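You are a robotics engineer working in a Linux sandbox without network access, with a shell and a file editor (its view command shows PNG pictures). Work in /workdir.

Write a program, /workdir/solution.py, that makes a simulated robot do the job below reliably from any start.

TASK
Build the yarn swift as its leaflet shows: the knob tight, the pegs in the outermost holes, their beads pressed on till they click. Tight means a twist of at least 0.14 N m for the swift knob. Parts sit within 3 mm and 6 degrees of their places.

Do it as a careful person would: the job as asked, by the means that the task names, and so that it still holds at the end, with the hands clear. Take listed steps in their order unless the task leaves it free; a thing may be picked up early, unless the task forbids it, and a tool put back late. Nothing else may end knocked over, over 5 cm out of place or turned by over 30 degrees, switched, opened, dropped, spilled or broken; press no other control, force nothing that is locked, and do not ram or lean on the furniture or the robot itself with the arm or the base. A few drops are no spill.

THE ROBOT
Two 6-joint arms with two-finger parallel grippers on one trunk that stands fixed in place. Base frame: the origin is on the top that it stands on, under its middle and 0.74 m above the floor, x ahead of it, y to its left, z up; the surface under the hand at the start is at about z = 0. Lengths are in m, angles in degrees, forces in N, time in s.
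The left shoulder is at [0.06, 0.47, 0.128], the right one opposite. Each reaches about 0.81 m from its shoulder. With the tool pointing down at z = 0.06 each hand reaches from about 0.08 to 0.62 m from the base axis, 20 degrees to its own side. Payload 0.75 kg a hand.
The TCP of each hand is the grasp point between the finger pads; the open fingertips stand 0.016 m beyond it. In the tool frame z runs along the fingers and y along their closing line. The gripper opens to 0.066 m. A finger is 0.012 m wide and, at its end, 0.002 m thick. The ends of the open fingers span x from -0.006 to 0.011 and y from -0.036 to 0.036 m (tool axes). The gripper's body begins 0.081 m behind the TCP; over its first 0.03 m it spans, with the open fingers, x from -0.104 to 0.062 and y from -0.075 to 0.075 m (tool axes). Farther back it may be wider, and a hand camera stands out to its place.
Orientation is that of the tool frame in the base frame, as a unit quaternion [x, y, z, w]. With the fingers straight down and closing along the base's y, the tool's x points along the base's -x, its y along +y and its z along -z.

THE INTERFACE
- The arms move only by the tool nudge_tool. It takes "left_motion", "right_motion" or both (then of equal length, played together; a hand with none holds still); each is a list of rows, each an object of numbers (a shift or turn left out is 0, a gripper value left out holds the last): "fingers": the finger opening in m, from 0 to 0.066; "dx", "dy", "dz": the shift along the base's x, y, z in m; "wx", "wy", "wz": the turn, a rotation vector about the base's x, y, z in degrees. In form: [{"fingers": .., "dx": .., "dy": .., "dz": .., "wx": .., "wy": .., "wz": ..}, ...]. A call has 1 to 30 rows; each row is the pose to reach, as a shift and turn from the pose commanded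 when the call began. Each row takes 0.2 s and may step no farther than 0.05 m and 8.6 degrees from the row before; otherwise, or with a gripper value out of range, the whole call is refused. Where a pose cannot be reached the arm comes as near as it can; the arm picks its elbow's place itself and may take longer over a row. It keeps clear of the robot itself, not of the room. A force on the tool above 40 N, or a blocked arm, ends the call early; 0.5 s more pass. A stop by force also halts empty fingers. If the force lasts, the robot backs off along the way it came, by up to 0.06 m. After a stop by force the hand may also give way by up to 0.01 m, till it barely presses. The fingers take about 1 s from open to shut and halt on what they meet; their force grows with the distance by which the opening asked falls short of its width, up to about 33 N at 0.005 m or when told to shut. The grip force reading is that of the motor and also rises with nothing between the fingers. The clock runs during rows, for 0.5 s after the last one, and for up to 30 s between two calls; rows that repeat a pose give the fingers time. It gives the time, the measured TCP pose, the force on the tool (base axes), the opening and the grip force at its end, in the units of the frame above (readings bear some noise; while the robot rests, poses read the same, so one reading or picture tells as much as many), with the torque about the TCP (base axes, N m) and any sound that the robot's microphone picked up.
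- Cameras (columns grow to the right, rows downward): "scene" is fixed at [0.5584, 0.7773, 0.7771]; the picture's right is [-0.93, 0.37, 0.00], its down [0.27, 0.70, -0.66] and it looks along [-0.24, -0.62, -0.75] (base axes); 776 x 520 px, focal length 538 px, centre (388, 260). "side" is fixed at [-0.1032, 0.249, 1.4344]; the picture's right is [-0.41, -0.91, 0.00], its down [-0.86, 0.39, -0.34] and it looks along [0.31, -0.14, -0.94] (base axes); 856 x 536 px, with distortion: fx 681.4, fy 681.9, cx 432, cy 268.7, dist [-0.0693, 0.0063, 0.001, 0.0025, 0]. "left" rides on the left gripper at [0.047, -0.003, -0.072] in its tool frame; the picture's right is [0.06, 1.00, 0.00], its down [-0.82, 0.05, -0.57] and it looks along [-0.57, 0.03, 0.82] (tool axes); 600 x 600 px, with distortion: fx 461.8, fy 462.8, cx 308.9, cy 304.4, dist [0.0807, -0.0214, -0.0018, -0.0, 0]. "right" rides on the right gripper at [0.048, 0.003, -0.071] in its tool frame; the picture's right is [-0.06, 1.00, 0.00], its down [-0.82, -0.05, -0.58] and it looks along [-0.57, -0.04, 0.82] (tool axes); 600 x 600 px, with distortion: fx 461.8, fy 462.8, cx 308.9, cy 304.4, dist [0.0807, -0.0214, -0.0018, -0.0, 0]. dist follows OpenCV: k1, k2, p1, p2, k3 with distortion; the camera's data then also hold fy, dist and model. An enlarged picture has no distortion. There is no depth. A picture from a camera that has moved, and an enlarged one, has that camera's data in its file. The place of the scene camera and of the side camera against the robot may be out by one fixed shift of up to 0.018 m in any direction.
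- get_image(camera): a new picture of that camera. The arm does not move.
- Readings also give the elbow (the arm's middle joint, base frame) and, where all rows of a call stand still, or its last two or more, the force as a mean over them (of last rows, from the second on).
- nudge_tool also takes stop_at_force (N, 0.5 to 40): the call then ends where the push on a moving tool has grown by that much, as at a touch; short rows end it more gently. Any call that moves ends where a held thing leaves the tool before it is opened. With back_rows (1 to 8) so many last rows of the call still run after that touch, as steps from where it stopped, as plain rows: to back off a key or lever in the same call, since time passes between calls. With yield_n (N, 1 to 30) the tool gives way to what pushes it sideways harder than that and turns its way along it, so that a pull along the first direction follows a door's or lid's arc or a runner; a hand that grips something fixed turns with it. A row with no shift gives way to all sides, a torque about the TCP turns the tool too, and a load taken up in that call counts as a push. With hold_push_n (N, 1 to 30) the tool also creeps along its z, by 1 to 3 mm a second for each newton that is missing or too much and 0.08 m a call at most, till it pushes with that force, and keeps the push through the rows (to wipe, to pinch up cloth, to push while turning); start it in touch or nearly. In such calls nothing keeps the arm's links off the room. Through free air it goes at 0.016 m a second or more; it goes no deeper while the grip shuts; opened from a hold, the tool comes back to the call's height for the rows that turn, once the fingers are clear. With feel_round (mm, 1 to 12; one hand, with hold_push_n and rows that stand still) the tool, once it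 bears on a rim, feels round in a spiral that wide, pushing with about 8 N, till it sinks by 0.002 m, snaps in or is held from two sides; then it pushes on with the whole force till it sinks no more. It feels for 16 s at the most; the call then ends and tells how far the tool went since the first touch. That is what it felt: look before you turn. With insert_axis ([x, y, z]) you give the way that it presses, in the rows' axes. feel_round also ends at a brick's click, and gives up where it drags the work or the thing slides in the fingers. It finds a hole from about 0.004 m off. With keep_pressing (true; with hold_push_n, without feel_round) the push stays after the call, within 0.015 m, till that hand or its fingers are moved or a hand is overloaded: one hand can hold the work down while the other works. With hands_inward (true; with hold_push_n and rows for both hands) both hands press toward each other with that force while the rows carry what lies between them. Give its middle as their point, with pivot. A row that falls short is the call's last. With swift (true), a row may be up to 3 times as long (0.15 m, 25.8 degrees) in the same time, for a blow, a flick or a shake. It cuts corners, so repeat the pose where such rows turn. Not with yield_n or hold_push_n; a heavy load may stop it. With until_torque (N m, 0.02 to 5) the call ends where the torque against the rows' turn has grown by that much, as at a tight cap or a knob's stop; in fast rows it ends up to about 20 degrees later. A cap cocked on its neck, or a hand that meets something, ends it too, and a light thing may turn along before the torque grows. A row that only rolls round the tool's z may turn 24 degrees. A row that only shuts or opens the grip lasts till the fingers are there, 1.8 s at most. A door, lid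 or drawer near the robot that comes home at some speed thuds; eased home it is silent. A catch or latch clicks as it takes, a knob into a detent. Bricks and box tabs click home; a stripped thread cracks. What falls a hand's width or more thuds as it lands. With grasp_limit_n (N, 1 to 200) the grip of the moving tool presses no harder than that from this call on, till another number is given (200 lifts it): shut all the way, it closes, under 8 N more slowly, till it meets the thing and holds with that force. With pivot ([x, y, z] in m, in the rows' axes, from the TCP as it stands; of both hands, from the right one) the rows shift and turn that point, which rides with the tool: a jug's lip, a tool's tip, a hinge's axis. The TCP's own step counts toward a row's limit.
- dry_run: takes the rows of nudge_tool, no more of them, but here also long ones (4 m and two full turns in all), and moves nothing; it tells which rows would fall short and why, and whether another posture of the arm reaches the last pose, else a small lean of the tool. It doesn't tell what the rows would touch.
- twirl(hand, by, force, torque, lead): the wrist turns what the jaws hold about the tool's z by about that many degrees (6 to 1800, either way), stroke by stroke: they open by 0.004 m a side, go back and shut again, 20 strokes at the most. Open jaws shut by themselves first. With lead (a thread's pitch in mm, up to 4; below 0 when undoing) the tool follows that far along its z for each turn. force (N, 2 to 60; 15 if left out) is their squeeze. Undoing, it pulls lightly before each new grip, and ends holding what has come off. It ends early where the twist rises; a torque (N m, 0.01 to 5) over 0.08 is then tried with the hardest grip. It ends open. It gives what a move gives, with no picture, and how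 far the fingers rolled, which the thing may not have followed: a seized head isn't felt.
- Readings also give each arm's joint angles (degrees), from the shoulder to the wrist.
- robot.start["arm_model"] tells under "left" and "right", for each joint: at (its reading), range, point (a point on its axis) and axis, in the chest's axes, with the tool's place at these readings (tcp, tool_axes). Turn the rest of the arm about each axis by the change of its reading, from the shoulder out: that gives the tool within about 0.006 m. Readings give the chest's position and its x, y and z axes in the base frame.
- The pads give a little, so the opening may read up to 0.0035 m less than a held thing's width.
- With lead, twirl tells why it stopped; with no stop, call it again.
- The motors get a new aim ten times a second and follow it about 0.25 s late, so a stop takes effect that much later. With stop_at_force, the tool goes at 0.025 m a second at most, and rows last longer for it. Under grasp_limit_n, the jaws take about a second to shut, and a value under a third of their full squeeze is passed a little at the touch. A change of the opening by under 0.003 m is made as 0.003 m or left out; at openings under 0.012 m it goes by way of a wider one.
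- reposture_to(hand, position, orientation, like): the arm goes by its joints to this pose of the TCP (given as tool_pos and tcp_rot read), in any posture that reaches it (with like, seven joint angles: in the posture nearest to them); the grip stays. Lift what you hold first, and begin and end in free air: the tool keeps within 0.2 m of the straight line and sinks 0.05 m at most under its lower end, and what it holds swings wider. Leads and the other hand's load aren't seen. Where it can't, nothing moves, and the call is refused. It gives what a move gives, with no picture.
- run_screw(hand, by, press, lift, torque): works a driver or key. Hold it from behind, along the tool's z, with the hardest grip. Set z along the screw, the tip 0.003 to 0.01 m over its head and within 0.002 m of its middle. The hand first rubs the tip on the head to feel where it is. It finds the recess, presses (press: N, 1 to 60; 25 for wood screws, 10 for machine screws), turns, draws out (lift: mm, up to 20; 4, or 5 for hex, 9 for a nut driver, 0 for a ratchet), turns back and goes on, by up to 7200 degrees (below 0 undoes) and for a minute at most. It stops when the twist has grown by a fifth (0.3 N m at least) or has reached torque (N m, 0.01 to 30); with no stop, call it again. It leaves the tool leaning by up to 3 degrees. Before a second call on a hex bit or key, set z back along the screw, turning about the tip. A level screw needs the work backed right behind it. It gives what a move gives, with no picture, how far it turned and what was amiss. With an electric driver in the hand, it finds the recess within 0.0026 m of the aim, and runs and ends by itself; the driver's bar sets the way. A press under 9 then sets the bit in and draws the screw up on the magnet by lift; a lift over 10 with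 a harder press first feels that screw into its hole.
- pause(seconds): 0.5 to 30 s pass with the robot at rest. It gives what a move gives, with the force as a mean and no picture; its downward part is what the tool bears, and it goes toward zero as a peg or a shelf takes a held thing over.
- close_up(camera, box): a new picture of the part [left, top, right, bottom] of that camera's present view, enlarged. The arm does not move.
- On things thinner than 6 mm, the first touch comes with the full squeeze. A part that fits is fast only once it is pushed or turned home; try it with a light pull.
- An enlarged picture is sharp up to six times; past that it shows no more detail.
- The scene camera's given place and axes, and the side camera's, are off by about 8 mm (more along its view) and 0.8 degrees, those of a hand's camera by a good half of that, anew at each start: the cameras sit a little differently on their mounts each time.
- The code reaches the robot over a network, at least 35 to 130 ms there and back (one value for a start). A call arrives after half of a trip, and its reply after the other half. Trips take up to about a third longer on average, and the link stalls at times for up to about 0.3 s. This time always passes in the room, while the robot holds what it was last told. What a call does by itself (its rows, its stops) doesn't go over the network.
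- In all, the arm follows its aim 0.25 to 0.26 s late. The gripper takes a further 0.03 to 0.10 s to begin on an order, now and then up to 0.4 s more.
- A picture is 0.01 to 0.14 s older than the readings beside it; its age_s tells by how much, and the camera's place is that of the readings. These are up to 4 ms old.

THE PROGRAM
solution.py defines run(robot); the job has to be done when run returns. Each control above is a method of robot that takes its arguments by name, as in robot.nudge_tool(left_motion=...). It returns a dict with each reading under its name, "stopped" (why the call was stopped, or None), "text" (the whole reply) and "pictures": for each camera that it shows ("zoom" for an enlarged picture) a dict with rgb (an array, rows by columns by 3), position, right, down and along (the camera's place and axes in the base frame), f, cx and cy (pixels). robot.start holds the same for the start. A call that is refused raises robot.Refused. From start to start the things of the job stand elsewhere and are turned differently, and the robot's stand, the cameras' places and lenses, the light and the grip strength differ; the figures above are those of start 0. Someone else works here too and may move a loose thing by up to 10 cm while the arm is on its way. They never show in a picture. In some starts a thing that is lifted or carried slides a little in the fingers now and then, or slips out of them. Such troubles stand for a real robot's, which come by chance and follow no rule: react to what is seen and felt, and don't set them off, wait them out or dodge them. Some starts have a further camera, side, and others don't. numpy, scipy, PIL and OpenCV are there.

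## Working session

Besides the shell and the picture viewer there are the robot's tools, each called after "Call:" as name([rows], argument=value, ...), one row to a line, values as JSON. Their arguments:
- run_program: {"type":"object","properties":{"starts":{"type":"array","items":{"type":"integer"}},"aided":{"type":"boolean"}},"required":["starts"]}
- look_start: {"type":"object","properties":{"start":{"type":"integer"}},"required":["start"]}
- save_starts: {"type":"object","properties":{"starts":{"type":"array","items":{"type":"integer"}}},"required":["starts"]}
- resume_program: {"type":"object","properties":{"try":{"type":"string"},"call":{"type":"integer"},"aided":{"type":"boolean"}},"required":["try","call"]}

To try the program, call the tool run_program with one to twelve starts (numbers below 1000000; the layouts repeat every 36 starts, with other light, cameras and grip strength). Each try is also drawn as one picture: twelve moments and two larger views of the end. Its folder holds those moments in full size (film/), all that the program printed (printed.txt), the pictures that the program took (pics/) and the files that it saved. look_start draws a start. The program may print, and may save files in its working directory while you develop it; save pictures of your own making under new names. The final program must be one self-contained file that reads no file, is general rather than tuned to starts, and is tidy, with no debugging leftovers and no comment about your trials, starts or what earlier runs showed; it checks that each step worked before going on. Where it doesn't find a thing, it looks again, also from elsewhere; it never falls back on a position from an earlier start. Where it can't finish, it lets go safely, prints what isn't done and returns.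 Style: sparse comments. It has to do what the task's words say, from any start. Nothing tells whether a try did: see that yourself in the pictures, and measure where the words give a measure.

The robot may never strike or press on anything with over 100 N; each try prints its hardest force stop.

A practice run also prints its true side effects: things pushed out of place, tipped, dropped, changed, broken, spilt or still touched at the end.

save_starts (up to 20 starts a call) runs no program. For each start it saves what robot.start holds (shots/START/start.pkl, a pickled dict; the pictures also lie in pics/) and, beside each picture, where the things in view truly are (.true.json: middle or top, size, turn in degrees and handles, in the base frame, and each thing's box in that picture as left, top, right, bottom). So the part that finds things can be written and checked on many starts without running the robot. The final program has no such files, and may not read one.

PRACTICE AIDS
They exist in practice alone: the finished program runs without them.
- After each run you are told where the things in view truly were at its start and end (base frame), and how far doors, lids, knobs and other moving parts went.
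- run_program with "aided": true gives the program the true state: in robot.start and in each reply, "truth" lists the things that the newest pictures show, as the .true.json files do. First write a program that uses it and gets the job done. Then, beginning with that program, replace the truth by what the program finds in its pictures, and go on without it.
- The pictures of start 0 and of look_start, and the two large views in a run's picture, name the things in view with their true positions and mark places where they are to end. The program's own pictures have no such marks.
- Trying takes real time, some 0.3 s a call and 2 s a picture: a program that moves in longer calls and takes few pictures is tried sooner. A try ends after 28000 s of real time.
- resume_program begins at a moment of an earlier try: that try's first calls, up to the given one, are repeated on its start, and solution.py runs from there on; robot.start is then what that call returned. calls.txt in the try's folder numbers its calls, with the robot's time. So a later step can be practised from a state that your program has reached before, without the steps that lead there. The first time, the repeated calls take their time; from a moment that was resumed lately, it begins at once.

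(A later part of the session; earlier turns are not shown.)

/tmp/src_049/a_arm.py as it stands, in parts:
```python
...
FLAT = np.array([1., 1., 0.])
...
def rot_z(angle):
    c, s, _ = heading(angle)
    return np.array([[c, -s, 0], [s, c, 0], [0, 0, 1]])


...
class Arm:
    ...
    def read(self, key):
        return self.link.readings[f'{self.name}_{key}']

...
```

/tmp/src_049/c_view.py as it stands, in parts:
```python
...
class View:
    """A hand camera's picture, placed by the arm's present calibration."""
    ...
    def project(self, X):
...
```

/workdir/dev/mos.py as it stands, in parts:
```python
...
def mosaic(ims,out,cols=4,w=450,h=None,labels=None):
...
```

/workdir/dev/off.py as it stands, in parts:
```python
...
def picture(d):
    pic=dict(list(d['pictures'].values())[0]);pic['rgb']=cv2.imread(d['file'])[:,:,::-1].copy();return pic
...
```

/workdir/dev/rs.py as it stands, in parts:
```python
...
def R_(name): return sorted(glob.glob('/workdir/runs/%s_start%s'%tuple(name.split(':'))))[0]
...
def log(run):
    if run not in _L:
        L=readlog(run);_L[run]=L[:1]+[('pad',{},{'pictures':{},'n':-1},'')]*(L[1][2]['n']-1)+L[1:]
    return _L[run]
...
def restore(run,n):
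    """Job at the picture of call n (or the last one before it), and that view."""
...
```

```bash
cd /workdir; sed -n 521,1060p src/f_job.py
```

```text
                self.lower(arm, tip.world(.002 * UP), R, 0)
                self.check_load(self.look(arm))
                trace('down', bead, miss=tip.local(bead.p))
                if tip.local(bead.p)[2] < .005 and not bead.unsure:
                    return tip
            arm.move(X + .026 * UP - R @ arm.offset, R, .007)
        bead.unsure = True
        raise Failed('the bead would not go on')

    def lower(self, arm, X, R, tries):
        """Slides the engaged load down to X, working it free where it catches."""
        caught = 0
        while arm.point(arm.offset)[2] > X[2] + .0025 and caught < tries // 2:
            P = arm.point(arm.offset)
            z = max(X[2] - .003, P[2] - (.035 if P[2] < SPINDLE_STEP - .004 else .016))
            arm.move(X * FLAT + z * UP - R @ arm.offset, R, .008)
            P = arm.point(arm.offset)
            trace('lower', arm.load, arm=arm, miss=P - X)
            if P[2] < max(z + .005, X[2] + .0025):
                continue
            caught += 1
            arm.relax()
            if arm.load.kind == 'orange arm' and caught % 2 == 0:
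                arm.press(.006)
                for angle in 3, -6, 9, -6:
                    arm.roll(angle, 2)
            else:
                arm.rub(arm.offset, X * FLAT + P[2] * UP, 4)

    def shows(self, view, part):
        """Whether the view shows a part of the swift in its place; a bead may lean aside with its peg."""
        guess, others = copy(part), [other for other in self.loose + self.swift if other is not part]
        lean, is_bead = 1.5 * (part.kind == 'peg'), part.kind == 'bead'
        if is_bead:
            relocate([view], [guess], .008, others, .001)
        met = fit([view], [guess], [.001, .001, .001, lean, lean, part.is_bar], others, reaches=(10, 7, 4, 2.5, 2))
        trace('seated', guess, met=met, d=guess.p - part.p)
        if met < part.shape.plain or abs(guess.p - part.p)[2] > (.007 if is_bead else .0035):
            return False
        if is_bead:
            part.p = guess.p + (guess.p - view.p) * (part.p - guess.p)[2] / (guess.p - view.p)[2]
        return True

    def leave(self, arm, place, rise):
        """Lets go of the load, and counts it as mounted if it is then seen in its place."""
        part = arm.load
        arm.relax()
        self.release(arm, rise)
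        self.mount(part, place)
        view = self.look(arm)
        self.track(view, .006, 6)
        if not self.shows(view, part):
            self.unmount(part)
            raise Failed(f'the {part.kind} is not in its place')

    def mount(self, part, place):
        part.p, part.R = place.p, place.R
        self.loose.remove(part)
        self.swift.append(part)

    def on_spindle(self, part):
        return part.kind not in ('peg', 'bead') and norm((part.p - self.foot.p) * FLAT) < .008 and part.p[2] < SPINDLE_TOP

    def tap(self, bar):
        """Presses down the high side of a bar that has caught aslant on the spindle."""
        arm, tips = self.lookouts(bar.p)[0], np.array([.002, 0, .016])
        X = bar.world(np.r_[np.sign(bar.R[2, 0]) * .035, np.clip(bar.R[2, 1] / 5, -.009, .009), Bar.height])
        R = self.approach(arm, X, tips, .02, [bar, *self.swift], .008)
        arm.move(X * FLAT + (SEATS[bar.kind] + Bar.height - .006) * UP - R @ tips, R, .004)
        arm.rise(.05)

    def adopt(self, part):
        """Counts a part as mounted if it has turned up in its place."""
        if part.kind in SEATS:
            seat = Part(part.kind, self.foot.p + SEATS[part.kind] * UP, rot_z(bearing(part.R[:, 0])))
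            if part.kind != 'knob' and norm(part.p - seat.p) < .004 and tilt_of(part.R) < (4 if part.is_bar else 8):
                self.mount(part, seat)
            elif part.is_bar and self.on_spindle(part) and part.p[2] < seat.p[2] + .012:
                part.lost = True
                self.tap(part)
                raise Failed(f'the {part.kind} is caught on the spindle')
            return
        group, place = (self.pegs, self.hole) if part.kind == 'peg' else (self.beads, self.tip)
        for end in set(range(4) if part.kind == 'peg' else self.pegs) - set(group):
            if norm(part.p - place(end).p) < .008 and not part.fallen():
                group[end], part.unsure = part, False
                self.mount(part, part)

    def unmount(self, part):
        self.swift.remove(part)
        self.loose.append(part)
        self.beads = {end: bead for end, bead in self.beads.items() if bead is not part}
        part.lost = True

    def tall(self):
        """Balls around whatever stands as high as the cross."""
        balls = self.obstacles(without=self.swift)
        return balls[abs(balls[:, 2] - .09) < .01 + balls[:, 3]]

    def room(self, balls, yaw, bars=2):
        """How far the balls are, from above, from a cross so turned."""
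        halves = [SWEEP * heading(yaw + 90 * k) for k in range(bars)]
        return max(min((segment_distance((balls[:, :3] - self.foot.p) * FLAT, -half, half) - balls[:, 3]).min()
                       for half in halves) - Bar.width / 2, .001)

    def bar_yaws(self, bar):
        """Directions in which to lay a bar on the spindle."""
        if bar.kind == 'orange arm':
            return self.cross_yaw() + np.array([90, 270])
        tall, second = self.tall(), self.find('orange arm')[0].balls()
        return min(range(0, 180, 5), key=lambda yaw: 1 / self.room(tall, yaw) + 1 / self.room(second, yaw, 1)) + np.array([0, 180])

    def stack(self, kind):
        """Puts a part over the spindle."""
        if not self.find(kind):
            return
        if kind == 'column':
            self.make_room()
        part = self.find(kind)[0]
        arm = self.pick(part, lambda: self.plan_mount(part, self.foot.p, self.obstacles(without=[part])))
        arm.rise(.02)
        R = self.upright(arm)
        turns = self.bar_yaws(part) - bearing(R @ arm.load_axes[:, 0]) if part.is_bar else ANY_TURN
        yaw = 0

        def seat():
            return Part(kind, self.foot.p + SEATS[kind] * UP, rot_z(self.cross_yaw() + 90 if kind == 'orange arm' else yaw))

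        placing = self.placing(arm, self.foot.p + SPINDLE_TOP * UP, arm.offset, R, opening_for(part), self.obstacles(arm, self.swift),
                               turns, (0, .022, SEATS[kind] - SPINDLE_TOP), -160 * (kind == 'knob'))
        if placing is NOWHERE:
            raise Failed(f'no room to mount the {kind}')
        self.travel(arm, arm.solve(placing.p + .022 * UP, placing.R))
        yaw = bearing(placing.R @ arm.load_axes[:, 0])
        depth = SPINDLE_TOP - SEATS[kind] - Bar.height / 2 * (kind == 'orange arm')
        place = self.start_thread(arm, seat, depth) if kind == 'knob' else self.insert(arm, seat, depth, LET_GO.get(kind, 0), 8)
        self.leave(arm, place, max(.135 - arm.pose()[0][2], 0) + .025)

    def start_thread(self, arm, seat, depth):
        """Feels the knob onto the spindle and gives it its first turn, until it stands a light pull."""
        knob = arm.load
        for _ in range(3):
            self.sight(arm)
            if arm.slid() > .012 or tilt_of(knob.R) > 14:
                break
            X, _ = self.aim(arm, seat(), depth)
            arm.rub(arm.offset, X, 8, .0012)
            trace('in', knob, arm=arm, miss=arm.point(arm.offset) - X)
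            arm.press(.004)
            roll = arm.command[5]
            if arm.roll(162 - roll, 14, until_torque=.12):
                # Cocked on the thread: undo the turn.
                arm.roll(roll - arm.command[5], 14)
            if not arm.tug():
                self.sight(arm, .25)
                return seat().moved(.006 * UP)
            arm.rise(.018, .007)
            arm.roll(roll - arm.command[5])
        knob.unsure = True
        raise Failed('the knob has not taken the thread')

    def screw(self):
        """Turns the knob home, stroke by stroke."""
        knob = self.find('knob', self.swift)[0]
        arm = min(self.arms, key=lambda arm: norm(arm.pose()[0] - knob.p) if norm(arm.pose()[0] - knob.p) < .1
                  else norm(arm.shoulder - knob.p))
        offset, idle = UP * (knob.hold.height + knob.hold.bite), []
        q = arm.solve(knob.p + offset + .02 * UP, tool_axes(bearing(knob.p - arm.shoulder)))
        self.travel(arm, np.r_[q[:5], -160], .05)
        for _ in range(12):
            view = self.look(arm)
            if self.track(view, .009, 6) < .5:
                raise Failed('the swift is not where it was')
            met = fit([view], [knob], [0, 0, .001, 0, 0, 0])
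            trace('knob', knob, met=met, arm=arm)
            R = align(arm.pose()[1][:, 2], -UP) @ arm.pose()[1]
            arm.move(knob.p + offset, R)
            arm.settle(offset, knob.p, .0006, .002)
            if abs(arm.grip(0) - knob.hold.width) > .005:
                raise Failed('the knob was not gripped')
            stopped = arm.roll(162 - arm.command[5], 14, until_torque=.12)
            trace('stroke', knob, arm=arm, stopped=stopped)
            if stopped:
                break
            idle.append(arm.read('wrist_torque')[2])
            knob.p = knob.p - .001 * UP
            arm.grip(.05)
            arm.roll(-160 - arm.command[5])
        else:
            raise Failed('the knob does not get tight')
        twist = 0
        for _ in range(6):
            if twist < .2:
                arm.roll(2, 1)
                twist = arm.read('wrist_torque')[2] - np.median(idle or [.15])
                trace('tight', knob, arm=arm)
        arm.relax()
        arm.grip(.05)
        arm.rise(.04)
        knob.p = self.foot.p + SEATS['knob'] * UP
        view = self.look(arm)
        self.track(view, .012, 12)
        if twist < .2 or not self.shows(view, knob):
            raise Failed('the knob is not tight')

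    def straddle(self, angle):
        """The pose of a hand over the arm of the cross that points that way."""
        return self.hub() + GRIP_ON_ARM * heading(angle) + .012 * UP, tool_axes(angle + 180)

    def swing(self, arm, end, toward):
        """Straddles that end of the cross and turns it to a bearing."""
        for _ in range(3):
            p, R = self.straddle(self.cross_yaw() + 90 * end)
            self.travel(arm, arm.solve(p + .04 * UP, R), .044)
            view = self.look(arm)
            if self.track(view, 0, 15) > .4:
                break
            self.track(view, .009, 45)
        else:
            raise Failed('the cross is not where it was')
        start = self.cross_yaw() + 90 * end
        angle = wrap(toward - start)
        arm.move(*self.straddle(start))
        arm.follow([[arm.joints(), *[arm.solve(*self.straddle(a)) for a in start + np.linspace(0, angle, 20)]]], .008)
        self.spin(self.cross(), angle)

    def uncover(self, part):
        """Turns the cross, as far as it turns freely, until a part beneath it lies midway between two arms."""
        if len(self.cross()) < 2 or norm(part.p - self.foot.p) > SWEEP + .1 or part.p[2] > .05:
            return
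        arm, yaw, tall = self.lookouts(self.foot.p)[0], self.cross_yaw(), self.tall()
        least = min(self.room(tall, yaw), .008)
        angles = [a for end in (90, -90) for a in takewhile(lambda a: self.room(tall, yaw + a) >= least, range(0, end, end // 18))]
        angle = max(angles, key=lambda a: self.room(part.balls(), yaw + a) - abs(a) / 1e4)
        if angle:
            end = round((bearing(arm.shoulder - self.foot.p) - yaw - angle / 2) / 90)
            self.swing(arm, end, yaw + 90 * end + angle)
            arm.rise(.04)
            self.track(self.look(arm), 0, 12)

    def steady(self, helper, ends):
        """Turns one of these ends of the cross to the other hand and holds it there; returns that end."""
        def remaining(end):
            return ((wanted - self.cross_yaw() - 90 * end) * helper.side + 35) % 360 - 35

        wanted = bearing(self.other(helper).shoulder - helper.shoulder)
        self.track(self.look_at(helper, self.hub(), 0, -10, .26), .009, 45)
        while True:
            end = min(ends, key=remaining)
            later = max(int((remaining(end) - 10) // 90), 0)
            self.swing(helper, end + 2 + later * helper.side, wanted + 180)
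            if not later:
                break
            helper.rise(.04)
        self.helper = helper
        if abs(helper.grip(0) - Bar.width) > .004:
            raise Failed('the cross was not gripped')
        # Lifting this arm takes up the play, so that the far end does not give way.
        tipped = self.find('teal arm', self.swift)[0].R[:, 2] @ heading(wanted)
        height = helper.pose()[0][2] + (GRIP_ON_ARM + .028) * (np.radians(PLAY) - tipped)
        for lift in np.arange(.003, .0091, .0015):
            if helper.pose()[0][2] < height - .0005:
                helper.press(-lift, 2)
        helper.relax()
        trace('lifted', arm=helper, short=height * UP - helper.pose()[0] * UP, tipped=np.degrees(tipped))
        self.track(self.look(helper), 0, 6)
        return end

    def let_go_of_cross(self):
        helper = self.helper
        try:
            self.park(self.other(helper))
        finally:
            self.helper = None
            helper.relax()
            helper.grip(.044)
            helper.rise(.045)

    def hole(self, end):
        bar = self.find('orange arm' if end % 2 else 'teal arm', self.swift)[0]
        outward = np.sign(bar.R[:, 0] @ heading(self.cross_yaw() + 90 * end))
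        return Part('peg', bar.world(np.array([outward * Bar.HOLES[-1], 0, .0048])), bar.R)

    def tip(self, end, view=None):
        """The place of a bead on that peg, which leans as the view shows."""
        peg = copy(self.pegs[end])
        if view:
            others = [part for part in self.loose + self.swift if part is not self.pegs[end]]
            met = fit([view], [peg], [.0004, .0004, .0006, 1.5, 1.5, 0], others, reaches=(14, 10, 7, 4, 2.5, 2))
            trace('peg', peg, met=met)
        return on_top(peg)

    def bring_over(self, arm, place, depth):
        rim = [part for part in self.swift if part.is_bar or norm((part.p - place.p) * FLAT) < .02]
        placing = self.placing(arm, place.world(depth * UP), arm.offset, self.upright(arm, place.R[:, 2]), opening_for(place),
                               self.obstacles(arm, rim), rises=(0, .028, -depth))
        if placing is NOWHERE:
            raise Failed(f'no room to mount the {place.kind}')
        self.travel(arm, arm.solve(placing.p + .028 * UP, placing.R))

    def approach(self, arm, X, offset, height, parts, gap):
        """Brings a point of the empty hand that high over X, on these parts; returns the tool axes."""
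        placing = self.placing(arm, X, offset, tool_axes(0), gap, self.obstacles(arm, parts))
        if placing is NOWHERE:
            raise Failed(f'no room over the {parts[0].kind}')
        self.travel(arm, arm.solve(placing.p + height * UP, placing.R), gap)
        return placing.R

    def take_next(self, kind):
        """Takes a part of a kind: one that blocks the cross, else the nearest that is easy to take."""
        def plan(part):
            return self.plan_mount(part, self.foot.p, self.obstacles(without=[part]))

        def blocks(part):
            return any(z + r > .07 and norm([x, y, 0] - self.foot.p) - r < SWEEP + .008 for x, y, z, r in part.balls())

        parts = sorted(self.find(kind), key=lambda part: (not blocks(part), part.tries, norm(part.p - self.foot.p)))
        part = next((part for part in parts if blocks(part) or (way := plan(part)) and way.cost < 15), parts[0])
        part.tries += 1
        arm = self.pick(part, lambda: plan(part))
        arm.rise(.025, .008)
        return arm

    def fetch(self, kind):
        """Has a hand wait out of the way with a peg or a bead, held so that it can be mounted."""
        for _ in range(4):
            arm = next((arm for arm in self.arms if arm.load), None) or self.take_next(kind)
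            self.park(arm)
            self.check_load(self.look(arm))
            if arm.load.unsure:
                self.show(arm)
            fit_to_mount = arm.load_axes[2, 2] < -.7 and arm.slid() < .012 and not arm.load.unsure
            if arm in self.builders(arm.load, self.foot.p) and (kind == 'peg' or fit_to_mount):
                return arm, arm.load
            self.put_down(arm)
        raise Failed(f'no {kind} can be held the right way up')

    def set_pegs(self):
        while len(self.pegs) < 4:
            arm, peg = self.fetch('peg')
            end = self.steady(self.other(arm), set(range(4)) - set(self.pegs))
            self.bring_over(arm, self.hole(end), TENON)
            self.leave(arm, self.insert(arm, partial(self.hole, end), TENON, 0, 3), .06)
            self.pegs[end] = peg
            self.let_go_of_cross()

    def set_beads(self):
        while len(self.clicked) < 4:
            waiting = set(self.beads) - self.clicked
            if waiting:
                arm = self.builders(self.beads[min(waiting)], self.foot.p)[0]
                end = self.steady(self.other(arm), waiting)
            else:
                arm, bead = self.fetch('bead')
                end = self.steady(self.other(arm), set(self.pegs) - set(self.beads))
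                self.bring_over(arm, self.tip(end), PIN)
                self.link.sounds = ''
                self.leave(arm, self.perch(arm, end), .03)
                self.beads[end] = bead
            self.click(arm, end)
            self.let_go_of_cross()

    def click(self, arm, end):
        """Presses a bead home with the fingertips, while the other hand weighs on the cross."""
        bead, tips = self.beads[end], np.array([.002, 0, .016 + Bead.height])
        R = align(arm.pose()[1][:, 2], -UP) @ arm.pose()[1]
        if norm(arm.pose()[0] - bead.p) > .08:
            R = self.approach(arm, bead.p, tips, .012, [bead], .04)
            self.track(self.look(arm), .006, 6)
        arm.move(bead.p + .006 * UP - R @ tips, R, fingers=.008)
        arm.settle(tips, bead.p + .005 * UP, .001, .002)
        self.helper.press(.004)
        for depth in np.arange(.009, .034, .004):
            miss = arm.point(tips) - bead.p
            if 'snap' in self.link.sounds or miss[2] < -.016 or norm(miss[:2]) > .008 or arm.read('wrist_force')[2] > 31:
                break
            arm.press(depth)
            trace('press', bead, arm=arm, miss=arm.point(tips) - bead.p, heard=self.link.sounds.strip(), Fh=self.helper.read('wrist_force'))
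        arm.move(bead.p + .012 * UP - R @ tips, R, .007)
        self.helper.relax()
        arm.grip(.04)
        view = self.look(arm)
        self.track(view, .006, 6)
        bead.p = self.tip(end).p
        if not self.shows(view, bead):
            self.unmount(bead)
            raise Failed('the bead has come off')
        if 'snap' not in self.link.sounds:
            raise Failed('the bead did not click')
        self.clicked.add(end)

    def lean(self, view, end):
        """How far that peg, with its bead, leans in its hole; None if the view does not show it there."""
        def leaning(angles):
            return [copy(place).shift(mouth, np.r_[0, 0, 0, angles]) for place in places]

        self.track(view, .006, 6)
        parts = [group[end] for group in (self.pegs, self.beads) if end in group]
        hole, others = self.hole(end), [part for part in self.loose + self.swift if part not in parts]
        mouth, places = hole.world(TENON * UP), [hole, on_top(hole)][:len(parts)]
        guesses = max(map(leaning, grid(24, 3)), key=lambda guesses: sum(view.match(g, np.zeros((1, 3)), others) for g in guesses))
        met = fit([view], guesses, [.001, .001, .001, 2, 2, 0], others, mouth, reaches=(10, 7, 4, 2.5, 2))
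        trace('peg', guesses[0], met=met, lean=tilt_of(hole.R.T @ guesses[0].R), off=guesses[0].world(TENON * UP) - mouth)
        if met < .4:
            return None
        for part, guess in zip(parts, guesses):
            part.p, part.R = guess.p, guess.R
        return tilt_of(hole.R.T @ guesses[0].R)

    def straighten(self, end):
        """Takes a leaning peg by its top and rocks it upright."""
        for arm in self.arms:
            if arm.load:
                self.put_down(arm)
        peg, pads, top = self.pegs[end], np.array([.002, 0, .007]), UP * (.093 if end in self.beads else .072)
        arm = self.builders(peg, self.foot.p)[0]
        self.steady(self.other(arm), {end})
        R = self.approach(arm, peg.world(top), pads, .045, [peg, self.beads.get(end)], .05)
        if self.lean(self.look(arm), end) is not None:
            arm.move(peg.world(top) - R @ pads, R)
            arm.grip(0)
            arm.reach(pads, self.hole(end).world(top), R, .001)
            arm.press(.005)
            arm.relax()
            arm.grip(.05)
            arm.rise(.045)
        self.let_go_of_cross()

    def inspect(self):
        """Checks that every peg stands upright in its hole, with its bead."""
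        for end, peg in self.pegs.items():
            for aside in 0, 50, -50, 0:
                lean = self.lean(self.look_at(self.lookouts(peg.p)[0], peg.p, aside, -10, .3), end)
                if lean is not None and lean < 4.5:
                    break
                if lean is not None:
                    self.straighten(end)
            else:
                raise Failed('a peg does not stand upright')

    def lift_hands(self):
        for arm in sorted(self.arms, key=lambda arm: arm is self.helper):
            p = arm.pose()[0]
            arm.carry()
            arm.relax()
            if arm is self.helper:
                self.let_go_of_cross()
                continue
            if arm.holds() and arm.load in self.find('knob') and self.on_spindle(arm.load) and not arm.tug():
                self.mount(arm.load, Part('knob', self.foot.p + arm.load.p * UP))
            if arm.load in self.swift or not arm.holds():
                if arm.load in self.loose:
                    arm.load.lost = True
                arm.load = None
                arm.grip(min(arm.gap() + .014, OPEN))
            over_spindle = norm((p - self.foot.p) * FLAT) < .04
            arm.rise(max(.17 * over_spindle - p[2], .04 * (p[2] < .22)))

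    def recover(self, failures):
        """Brings the hands clear, finds the swift and what was lost, and sets down what has to be taken anew."""
        self.lift_hands()
        self.find_swift()
        for arm in self.arms:
            keep = arm.load and (arm.load.kind == 'peg' and failures < 3 or arm.load.kind == 'bead' and arm.load.unsure)
            if arm.load and not (self.measure_load(self.look(arm)) and keep):
                self.put_down(arm)
        for part in [part for part in self.loose if part.lost]:
            self.search(part)
            if part.p[2] > .015:
                self.adopt(part)

    def find_swift(self):
        arm = min(self.arms, key=lambda arm: (arm.load is not None, norm(arm.shoulder - self.foot.p)))
        if self.other(arm).load:
            self.park(self.other(arm))
        if self.track(self.look_at(arm, self.hub(), 0, -10, .3), .02, 90) < .5:
            was = self.foot.p
            self.search(self.foot)
            for part in self.swift[1:]:
                part.p = part.p + self.foot.p - was
            self.track(self.look_at(arm, self.hub(), 0, -10, .3), .009, 90)

    def attempt(self, step):
        """Does a step; gives up after several failures with no part mounted in between."""
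        failures, best = 0, 0
        while True:
            try:
                if failures and self.swift:
                    self.recover(failures)
                if failures > 1 and step == self.set_beads:
                    self.inspect()
                return step()
            except (Failed, ValueError):
                trace('FAILED ' + str(sys.exc_info()[1])[:150], tb=traceback.format_exc()[-60:] * (sys.exc_info()[0] is not Failed))
                failures = 1 if len(self.swift) > best else failures + 1
                best = max(best, len(self.swift))
                if failures > 6:
                    raise

    def stand_down(self):
        """Lets go of everything safely and parks the arms."""
        with suppress(Failed):
            if self.swift:
                self.lift_hands()
        for arm in self.arms:
            with suppress(Failed, ValueError):
                if arm.load:
                    self.put_down(arm)
            with suppress(Failed):
                self.park(arm)

    def steps(self):
        return [('find the parts', self.survey), *[(f'mount the {kind}', partial(self.stack, kind)) for kind in SEATS],
                ('tighten the knob', self.screw), ('set the pegs', self.set_pegs), ('press on the beads', self.set_beads),
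                ('check the pegs', self.inspect)]

    def work(self, steps):
        for k, (_, step) in enumerate(steps):
            try:
                self.attempt(step)
            except (Failed, ValueError) as failure:
                print(f'Stopped, as {failure}. Not done: {", ".join(name for name, _ in steps[k:])}.')
                self.stand_down()
                return
        for arm in self.arms:
            with suppress(Failed):
                self.park(arm)


def run(robot):
    job = Job(robot)
    job.work(job.steps())
```

```bash
cd /workdir; ls runs/049_start84 runs/049_start84/film | head -40; cat dev/t16.py; cat dev/t13.py; cat dev/x_leaf.py; cat dev/t15.py
```

```text
runs/049_start84:
calls.txt
end.pkl
film
film.png
log.pkl
pics
printed.txt
solution.py
trace.txt

runs/049_start84/film:
00_0s.png
01_43s.png
02_91s.png
03_148s.png
04_210s.png
05_291s.png
06_404s.png
07_560s.png
08_732s.png
09_910s.png
10_1063s.png
11_1190s.png
from rs import *
first=True
for run in sorted(glob.glob('/workdir/runs/04[1-69]_*')):
    if not os.path.exists(run+'/log.pkl'):continue
    L=pickle.load(open(run+'/log.pkl','rb'));last={};ev=[]
    for l in L:
        d=l[2]
        for t in d.get('truth') or []:
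            n=t['name']
            if n in KIND or n=='peg holder':continue
            if first and 'leaflet' in n:print(t);first=False
            c=np.array(t['centre'])
            if 'leaflet' in n:
                if n in last and norm(c-last[n][0])>.003: ev.append('%s %s->%s %s'%(n[:9],last[n][1],d.get('n'),((c-last[n][0])*1000).round()[:2]))
                last[n]=(c,d.get('n',0))
    if ev:print(run[-11:],ev)
from rs import *
import sys
for run in sorted(glob.glob('/workdir/runs/04[2-69]_*')):
    if not os.path.exists(run+'/log.pkl'):continue
    L=pickle.load(open(run+'/log.pkl','rb'));last={};ev=[]
    for l in L:
        d=l[2]
        for t in d.get('truth') or []:
            n=t['name']
            if n in('swift peg','peg bead') or n in KIND or 'brick' in n:continue
            c=np.array(t['centre']);k=(n,)
            if n in last and min(norm(c-x[0]) for x in last[n])>.004:
                x=min(last[n],key=lambda x:norm(c-x[0]))
                if n=='peg holder': ev.append('%s %s->%s %s'%(n,x[1],d.get('n'),((c-x[0])*1000).round()[:2]));last[n]=[]
            last.setdefault(n,[]).append((c,d.get('n',0)));last[n]=last[n][-1:] if n=='peg holder' else last[n]
    if ev:print(run[-11:],ev)
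def _run(robot):
    L=pickle.load(open('/workdir/runs/049_start84/log.pkl','rb'));rows=L[172][1]['left_motion']
    K=('dx','dy','dz','wx','wy','wz');last=np.zeros(6)
    robot.get_image(camera='scene')
    for k,row in enumerate(rows):
        v=np.array([row[n] for n in K]);d=np.r_[v[:3]-last[:3],turn_of(turn(v[3:])@turn(last[3:]).T)];last=v
        r=robot.nudge_tool(left_motion=[dict(zip(K,d.tolist()))])
        T={t['name']:t for t in r['truth']};b=T['teal swift arm'];f=T.get('yarn swift leaflet')
        print(k,np.round(r['left_tool_pos'],3),b['centre'],b['yaw'],b['tilt'],f and (f['centre'],f['yaw']))
        if k in(6,8,10):robot.get_image(camera='scene')
from rs import *
run=R_('049:84');L=log(run)
J,v=restore(run,170);arm=[a for a in J.arms if a.name=='left'][0];J2,_=restore(run,173);a2=J2.arms[1]
print([ (l[2]['n'],l[0],l[2]['stack'][3:6]) for l in L[169:176]])
arm.load=[p for p in J.loose if p.kind=='teal arm'][0];arm.offset,arm.load_axes=a2.offset,a2.load_axes
for n in 171,172,173:
    d=L[n][2]
    print(n,[(t['name'][:4],t['centre'],t['yaw'],t['tilt']) for t in d.get('truth') or [] if t['name'] in('teal swift arm','swift peg')])
J.link.readings=L[171][2];start=arm.joints();J.link.readings=L[172][2];goal=arm.joints();J.link.readings=L[171][2]
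print(start.round(),goal.round())
legs=J.route(arm,start,goal,arm.gap());pegs=np.vstack([p.balls() for p in J.find('peg')])
for leg in legs:
    print('leg')
    for q in leg[::3]:
        p,R=arm.pose(q);B=arm.load_balls();B=B[:,:3]@R.T+p
        print(q.round(),p.round(3),B[0].round(3),B[-1].round(3),'%.3f'%arm.clearance(q,arm.gap(),pegs,True))
print(len(L[172][1]['left_motion']),[round(r['dz'],3) for r in L[172][1]['left_motion']])
```

View /workdir/runs/049_start84/film/00_0s.png

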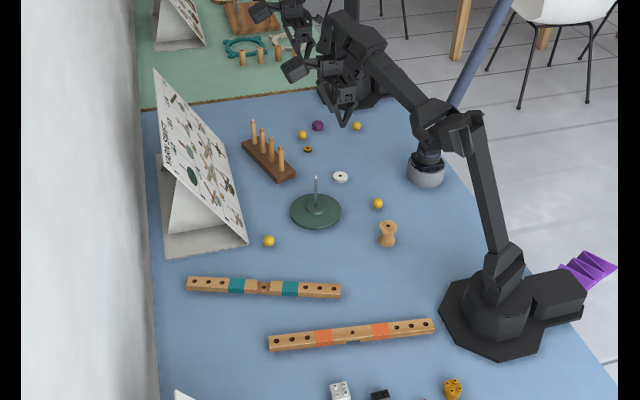

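```bash
cd /workdir; cat runs/050*/printed.txt | head -40; ls runs/050*/pics; cd dev; python3 - <<'E'
from rs import *
L=log(R_('049:84'))
for t in L[0][2].get('truth') or []:
    print({k:v for k,v in t.items()})
E
```

```text
0 [0.497 0.271 0.067] [0.496, 0.274, 0.056] -19.0 1 None
1 [0.497 0.271 0.098] [0.496, 0.274, 0.087] -19.0 1 None
2 [0.498 0.271 0.132] [0.497, 0.274, 0.12] -19.0 1 None
3 [0.498 0.271 0.167] [0.498, 0.274, 0.155] -19.0 1 None
4 [0.499 0.272 0.179] [0.498, 0.274, 0.168] -19.0 1 None
5 [0.482 0.238 0.18 ] [0.482, 0.241, 0.169] -20.0 1 ([0.6, -0.078, 0.133], -90.0)
6 [0.465 0.209 0.182] [0.465, 0.212, 0.17] -20.0 1 ([0.6, -0.078, 0.133], -90.0)
7 [0.447 0.185 0.182] [0.447, 0.189, 0.17] -19.0 1 ([0.595, -0.089, 0.133], -89.0)
8 [0.424 0.158 0.18 ] [0.425, 0.162, 0.168] -19.0 1 ([0.584, -0.116, 0.133], -86.0)
9 [0.401 0.132 0.18 ] [0.402, 0.136, 0.168] -20.0 1 ([0.572, -0.14, 0.133], -83.0)
10 [0.377 0.109 0.183] [0.378, 0.114, 0.171] -20.0 2 None
11 [0.35  0.086 0.183] [0.351, 0.091, 0.171] -20.0 1 None
12 [0.322 0.066 0.181] [0.324, 0.071, 0.169] -20.0 1 None
13 [0.293 0.049 0.18 ] [0.296, 0.054, 0.168] -20.0 1 None
14 [0.262 0.032 0.181] [0.265, 0.038, 0.168] -21.0 1 None
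15 [0.229 0.02  0.181] [0.232, 0.025, 0.169] -20.0 2 None
16 [0.223 0.017 0.181] [0.227, 0.023, 0.169] -20.0 1 None
17 [0.223 0.018 0.164] [0.226, 0.023, 0.152] -20.0 1 None
18 [0.223 0.018 0.156] [0.226, 0.023, 0.143] -20.0 1 None
cpu 0 s, 23 calls, 0 mounted []
202_scene.json
202_scene.png
210_scene.json
210_scene.png
213_scene.json
213_scene.png
216_scene.json
216_scene.png
{'name': 'swift foot', 'centre': [0.325, 0.065, 0.059], 'size': [0.13, 0.13, 0.118], 'yaw': -101.0, 'tilt': 0, 'foot_top_z': [0.0, 0.118]}
{'name': 'turned column', 'centre': [0.19, 0.205, 0.025], 'size': [0.04, 0.038, 0.05], 'yaw': -30.0, 'tilt': 0, 'foot_top_z': [0.0, 0.05]}
{'name': 'bearing ring', 'centre': [0.224, -0.051, 0.005], 'size': [0.04, 0.04, 0.009], 'yaw': 171.0, 'tilt': 0, 'foot_top_z': [0.0, 0.009]}
{'name': 'brass collar', 'centre': [0.276, -0.197, 0.005], 'size': [0.024, 0.024, 0.009], 'yaw': 73.0, 'tilt': 0, 'foot_top_z': [0.0, 0.009]}
{'name': 'teal swift arm', 'centre': [0.498, 0.274, 0.008], 'size': [0.33, 0.028, 0.016], 'yaw': -19.0, 'tilt': 0, 'foot_top_z': [0.0, 0.016]}
{'name': 'orange swift arm', 'centre': [0.354, 0.44, 0.008], 'size': [0.33, 0.028, 0.016], 'yaw': -8.0, 'tilt': 0, 'foot_top_z': [0.0, 0.016]}
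{'name': 'swift peg', 'centre': [0.373, -0.103, 0.054], 'size': [0.016, 0.016, 0.089], 'yaw': -72.0, 'tilt': 0, 'foot_top_z': [0.009, 0.098]}
{'name': 'swift peg', 'centre': [0.389, -0.15, 0.054], 'size': [0.016, 0.016, 0.089], 'yaw': -72.0, 'tilt': 0, 'foot_top_z': [0.009, 0.098]}
{'name': 'swift peg', 'centre': [0.404, -0.198, 0.054], 'size': [0.016, 0.016, 0.089], 'yaw': -72.0, 'tilt': 0, 'foot_top_z': [0.009, 0.098]}
{'name': 'swift peg', 'centre': [0.42, -0.245, 0.054], 'size': [0.016, 0.016, 0.089], 'yaw': -72.0, 'tilt': 0, 'foot_top_z': [0.009, 0.098]}
{'name': 'swift knob', 'centre': [0.217, -0.3, 0.01], 'size': [0.034, 0.032, 0.02], 'yaw': 36.0, 'tilt': 0, 'foot_top_z': [0.0, 0.02]}
{'name': 'peg bead', 'centre': [0.168, 0.083, 0.012], 'size': [0.026, 0.025, 0.024], 'yaw': 119.0, 'tilt': 0, 'foot_top_z': [0.0, 0.024]}
{'name': 'peg bead', 'centre': [0.46, 0.142, 0.012], 'size': [0.026, 0.025, 0.024], 'yaw': -174.0, 'tilt': 0, 'foot_top_z': [0.0, 0.024]}
{'name': 'peg bead', 'centre': [0.276, -0.262, 0.012], 'size': [0.026, 0.025, 0.024], 'yaw': 86.0, 'tilt': 0, 'foot_top_z': [0.0, 0.024]}
{'name': 'peg bead', 'centre': [0.105, -0.267, 0.012], 'size': [0.026, 0.025, 0.024], 'yaw': 25.0, 'tilt': 0, 'foot_top_z': [0.0, 0.024]}
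{'name': 'peg holder', 'centre': [0.397, -0.174, 0.01], 'size': [0.2, 0.06, 0.02], 'yaw': -72.0, 'tilt': 0, 'foot_top_z': [0.0, 0.02]}
```

```bash
cd /workdir/dev; cat rs.py; sed -n 1,120p ../src/c_view.py
```

```text
from off import *
import off
off.trace=lambda *a,**k:None
def R_(name): return sorted(glob.glob('/workdir/runs/%s_start%s'%tuple(name.split(':'))))[0]
_L={}
def log(run):
    if run not in _L:
        L=readlog(run);_L[run]=L[:1]+[('pad',{},{'pictures':{},'n':-1},'')]*(L[1][2]['n']-1)+L[1:]
    return _L[run]
def setstate(J,st):
    P=[Part(*p) for p in st['parts']];J.swift,J.loose=P[:st['nswift']],P[st['nswift']:];J.foot=P[0] if P else None
    J.pegs={k:P[i] for k,i in st['pegs'].items()};J.beads={k:P[i] for k,i in st['beads'].items()}
    for a in J.arms:
        a.errors,a.command,l,a.offset,a.load_axes,a.table_colour,a.mount=st['arms'][a.name];a.load=None if l is None else P[l]
        if st['helper']==a.name:J.helper=a
def restore(run,n):
    """Job at the picture of call n (or the last one before it), and that view."""
    L=log(run)
    class Rb: start=L[0][2]
    J=Job(Rb);e=[l for l in L[1:n+1] if l[2]['pictures']][-1];d=e[2]
    J.link.readings=[l[2] for l in L[:d['n']+1] if 'left_tool_pos' in l[2]][-1];setstate(J,d['state'])
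    if os.path.exists(run+'/end.pkl'):
        t,J.fixed,_=pickle.load(open(run+'/end.pkl','rb'));J.table=Table.__new__(Table);J.table.__dict__=t
    J.link.call=lambda name,**k:{'pictures':{k['camera']:picture(d)}}
    v=J.look([a for a in J.arms if a.name==e[1]['camera']][0]);v.truth=d.get('truth');v.n=d['n'];return J,v
if __name__=='__main__':
    ims=[];lab=[];size=450;raw=False
    for a in sys.argv[1:]:
        if ':' in a: run=R_(a)
        elif a=='raw': raw=True
        elif a[0]=='s': size=int(a[1:])
        else:
            J,v=restore(run,int(a));ims.append(v.rgb[:,:,::-1] if raw else draw(v,J.swift+J.loose));lab.append('%s %d %s'%(run[-11:],v.n,v.arm.name))
    mosaic(ims,'/workdir/view/m.png',min(len(ims),1800//size),size,size,lab)

def finger_corners(gap, side):
    """Corners of a hull around one finger, in tool axes."""
    rings = ((.0165, -.0035, .008, 0, .002), (-.035, -.024, .025, .004, .026), (-.05, -.028, .028, .005, .027))
    rings = [*np.linspace(*rings[:2], 5), rings[2]]
    return np.array([(x, side * (gap / 2 + y), z) for z, x0, x1, y0, y1 in rings for x in (x0, x1) for y in (y0, y1)])


class View:
    """A hand camera's picture, placed by the arm's present calibration."""

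    def __init__(self, arm, picture, screens=()):
        self.arm, self.gap, self.screens = arm, arm.read('finger_gap'), screens
        R = camera_axes(picture) @ arm.mount[1].T
        self.q = arm.unchain(picture['position'] - R @ arm.mount[0], R)
        self.f = np.array([picture['f'], picture.get('fy', picture['f'])], float)
        self.centre = np.array([picture['cx'], picture['cy']]) - .5
        self.distortion = np.array(picture.get('dist', np.zeros(5)), float)
        self.rgb = np.asarray(picture['rgb'])[..., :3]
        self.size = np.array(self.rgb.shape[1::-1])
        self.place()
        self.table = self.table_colour() if arm.table_colour is None else arm.table_colour
        self.cache = {}

    def place(self, fingers=(1, -1)):
        """Takes the camera's pose from the calibration, and masks these fingers and the screens."""
        self.p, self.R = self.arm.camera(self.q)
        p, R = self.arm.pose(self.q)
        mask = np.zeros(self.rgb.shape[:2], np.uint8)
        for corners in [finger_corners(self.gap, side) @ R.T + p for side in fingers] + [
                box for box in self.screens if ((box - self.p) @ self.R[:, 2]).min() > .02]:
            cv2.fillConvexPoly(mask, cv2.convexHull(np.clip(self.project(corners), -5000, 5000).astype(np.int32)), 1)
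        margin = self.f[0] * (.016 if self.arm.errors.any() else .08)
        self.free = cv2.distanceTransform(1 - mask, cv2.DIST_L2, 3) > margin
        self.free[:3] = self.free[-3:] = self.free[:, :3] = self.free[:, -3:] = False

    def between_fingers(self):
        """This view for what the hand holds: nothing hides it, but it is in the fingers' shade."""
        view, classes = copy(self), self.classes.copy()
        classes[..., CLASSES.index('wood')] = classes[..., CLASSES.index('shaded wood')]
        view.cache, view.screens = {**self.cache, 'classes': classes}, ()
        view.place(())
        return view

    def table_colour(self):
        X = np.mgrid[0:.5:.01, -.5:.5:.01, 0:1].reshape(3, -1).T
        u = self.project(X)
        rgb = self.at(self.rgb, u)[self.at(self.free, u)].astype(float) + 1
        if len(rgb) < 20:
            rgb = self.rgb[self.free][::50].astype(float) + 1
        blueness = rgb[:, 2] / rgb[:, 0]
        usual = np.median(blueness[blueness >= np.median(blueness) * .9])
        return np.median(rgb[abs(np.log(blueness / usual)) <= .08], axis=0)

    def project(self, X):
        C = (X - self.p) @ self.R
        depth = np.maximum(C[..., 2], 1e-3)
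        x, y = C[..., 0] / depth, C[..., 1] / depth
        k1, k2, p1, p2, k3 = self.distortion
        r = np.minimum(x * x + y * y, 1.2)
        g = 1 + r * (k1 + r * (k2 + r * k3))
        near = r < 1.2
        return np.stack([x * g + near * (2 * p1 * x * y + p2 * (r + 2 * x * x)),
                         y * g + near * (2 * p2 * x * y + p1 * (r + 2 * y * y))], -1) * self.f + self.centre

    def at(self, image, u):
        i = np.clip(np.rint(u), 0, self.size - 1).astype(int)
        return image[i[..., 1], i[..., 0]]

    def sees(self, X):
        return self.at(self.free, self.project(X))

    def tones(self):
        logs = np.log((cv2.GaussianBlur(self.rgb.astype(np.float32), (0, 0), 1) + 8) / np.float32(self.table + 8))
        return logs @ np.float32([[1 / 3, 1, -.5], [1 / 3, 0, 1], [1 / 3, -1, -.5]])

    @property
    def classes(self):
        """For each pixel, how likely each of CLASSES is, from 0 to 255."""
        if 'classes' not in self.cache:
            tones = self.tones()
            fits = np.dstack([(1 + (((tones - c[:3]) / c[3:]) ** 2).sum(2) / 5) ** -4 / c[3:].prod()
                              for c in np.float32(list(COLOURS.values()))])
            shares = 255 * fits / (fits.sum(2, keepdims=True) + .3)
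            shaded = shares[..., CLASSES.index('wood')] + shares[..., CLASSES.index('brown')]
            self.cache['classes'] = np.dstack([shares, shaded]).astype(np.uint8)
        return self.cache['classes']

    def share(self, colour, u):
        return self.at(self.classes[..., CLASSES.index(colour)], u) / 255

    @property
    def contrast(self):
        if 'contrast' not in self.cache:
            rgb = cv2.GaussianBlur(self.rgb.astype(np.float32), (0, 0), .8) / np.float32(self.table)
            self.cache['contrast'] = rgb @ np.float32([[1 / 3, 1.5, -1.5], [1 / 3, 0, 3], [1 / 3, -1.5, -1.5]])
        return self.cache['contrast']

    def nearest_edges(self, u, normals, reach):
        """Offsets along the normals to the most likely edge, and its strength."""
        t = np.arange(-reach - 1.5, reach + 1.6, .5)
        profile = 0
        for aside in -1.5, 0, 1.5:
            w = np.float32(u[:, None] + t[:, None] * normals[:, None] + aside * normals[:, None, ::-1] * [1, -1])
            profile = profile + cv2.remap(self.contrast, w[..., 0], w[..., 1], cv2.INTER_LINEAR, borderMode=cv2.BORDER_REPLICATE) / 3
        slope = norm(profile[:, 2:] - profile[:, :-2])
        a, b, c, t = slope[:, :-2], slope[:, 1:-1], slope[:, 2:], t[2:-2]
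        merit = np.where((b >= a) & (b >= c), np.sqrt(b) * np.exp(-.75 * (t / reach) ** 2), 0)
        best = np.arange(len(u)), merit.argmax(1)
        a, b, c = a[best], b[best], c[best]
        return t[best[1]] + np.clip(.25 * (a - c) / np.minimum(a - 2 * b + c, -1e-6), -.5, .5), b * (merit[best] > 0)

    def hidden(self, X, parts):
        out = np.zeros(len(X), bool)
        rays = unit(X - self.p)
        for part in parts:
            eye, directions = part.local(self.p), rays @ part.R
            middle = UP * part.shape.height / 2 - eye
            close = ~out & (norm(np.cross(directions, middle)) < np.hypot(part.shape.radius, part.shape.height / 2))
            if close.any():
```

```bash
cd /workdir/dev; cat > t17.py <<'E'
from rs import *
run=R_(sys.argv[1]);L=log(run)
J,v=restore(run,int(sys.argv[2]))
leaf=[t for l in L for t in l[2].get('truth') or [] if 'leaflet' in t['name']]
print({t['name']:t for t in leaf[::-1]})
t=[t for t in leaf if t['name']=='yarn swift leaflet'][0]
c=np.array(t['centre']);s=t['size'];Rz=rot_z(t['yaw']+90)
def W(x,y,z):return c*FLAT+Rz@np.array([x,y,z])
ims=[];lab=[]
for l in L[1:int(sys.argv[2])]:
    d=l[2]
    if not d['pictures'] or not any(x['name']=='yarn swift leaflet' for x in d.get('truth') or []):continue
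    arm=[a for a in J.arms if a.name==l[1]['camera']][0]
    v=View(arm,picture(d));im=v.rgb[:,:,::-1].copy()
    for y in (-s[0]/2,s[0]/2):
        for a,b,col in (((-s[1]/2,y,0),(s[1]/2,y,s[2]),(0,0,255)),((-s[1]/2,y,0),(s[1]/2,y,0),(0,255,0)),((-s[1]/2,-y,0),(-s[1]/2,y,0),(0,255,0))):
            u=v.project(np.linspace(W(*a),W(*b),30));cv2.polylines(im,[np.int32(np.clip(u,-3000,3000))],False,col,1)
    ims.append(im);lab.append(str(d['n']))
print(lab)
mosaic(ims[:9],'/workdir/view/m.png',3,600,600,lab[:9])
E
python3 t17.py 049:84 70
```

```text
{'yarn swift leaflet': {'name': 'yarn swift leaflet', 'centre': [0.6, -0.078, 0.133], 'size': [0.42, 0.193, 0.265], 'yaw': -90.0, 'tilt': 0, 'foot_top_z': [0.0, 0.265]}}
['19', '40', '42']
```

View /workdir/view/m.png

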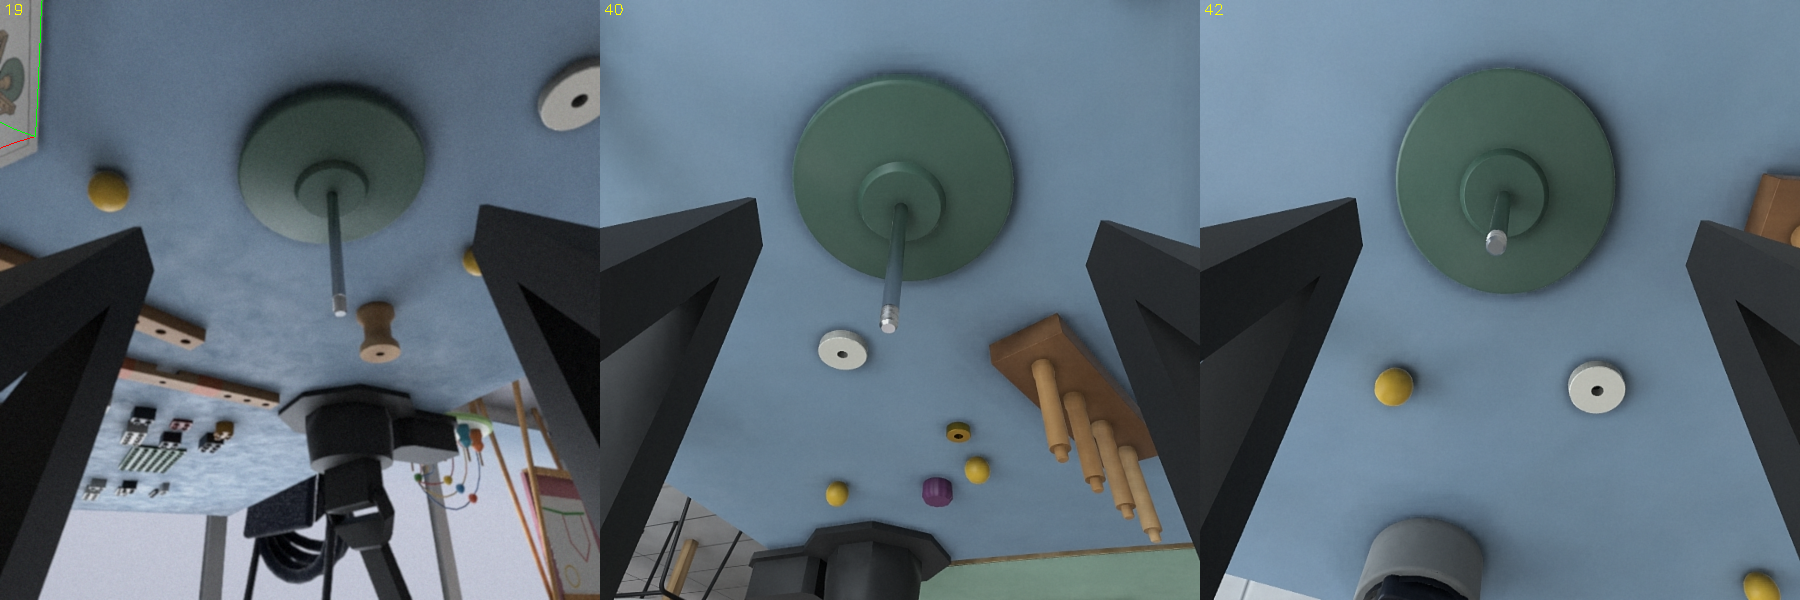

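```bash
cd /workdir/dev; python3 - <<'E'
import re
s=open('t17.py').read()
s=s.replace("if not d['pictures'] or not any(x['name']=='yarn swift leaflet' for x in d.get('truth') or []):continue","if not d['pictures']:continue")
s=s.replace("    ims.append(im);lab","    u=v.project(np.array([W(0,y,s[2]/2) for y in (-s[0]/2,s[0]/2)]));ok=((u>0)&(u<600)).all(1).any()\n    if ok:ims.append(im);lab")
s=s.replace("ims[:9]","ims[:6]").replace("lab[:9]","lab[:6]")
open('t17.py','w').write(s)
E
python3 t17.py 049:84 170; cat ../start0/pics/000_scene.json | head -30
```

```text
{'yarn swift leaflet': {'name': 'yarn swift leaflet', 'centre': [0.6, -0.078, 0.133], 'size': [0.42, 0.193, 0.265], 'yaw': -90.0, 'tilt': 0, 'foot_top_z': [0.0, 0.265]}}
['5', '11', '13', '15', '17', '23', '32', '34', '36', '38', '47', '49', '51', '53', '89']
{"position": [0.5584, 0.7773, 0.7771], "right": [-0.9309, 0.3653, 0.0], "down": [0.2736, 0.6971, -0.6627], "along": [-0.2421, -0.6169, -0.7489], "f": 537.6, "cx": 388.0, "cy": 260.0, "age_s": 0.066}
```

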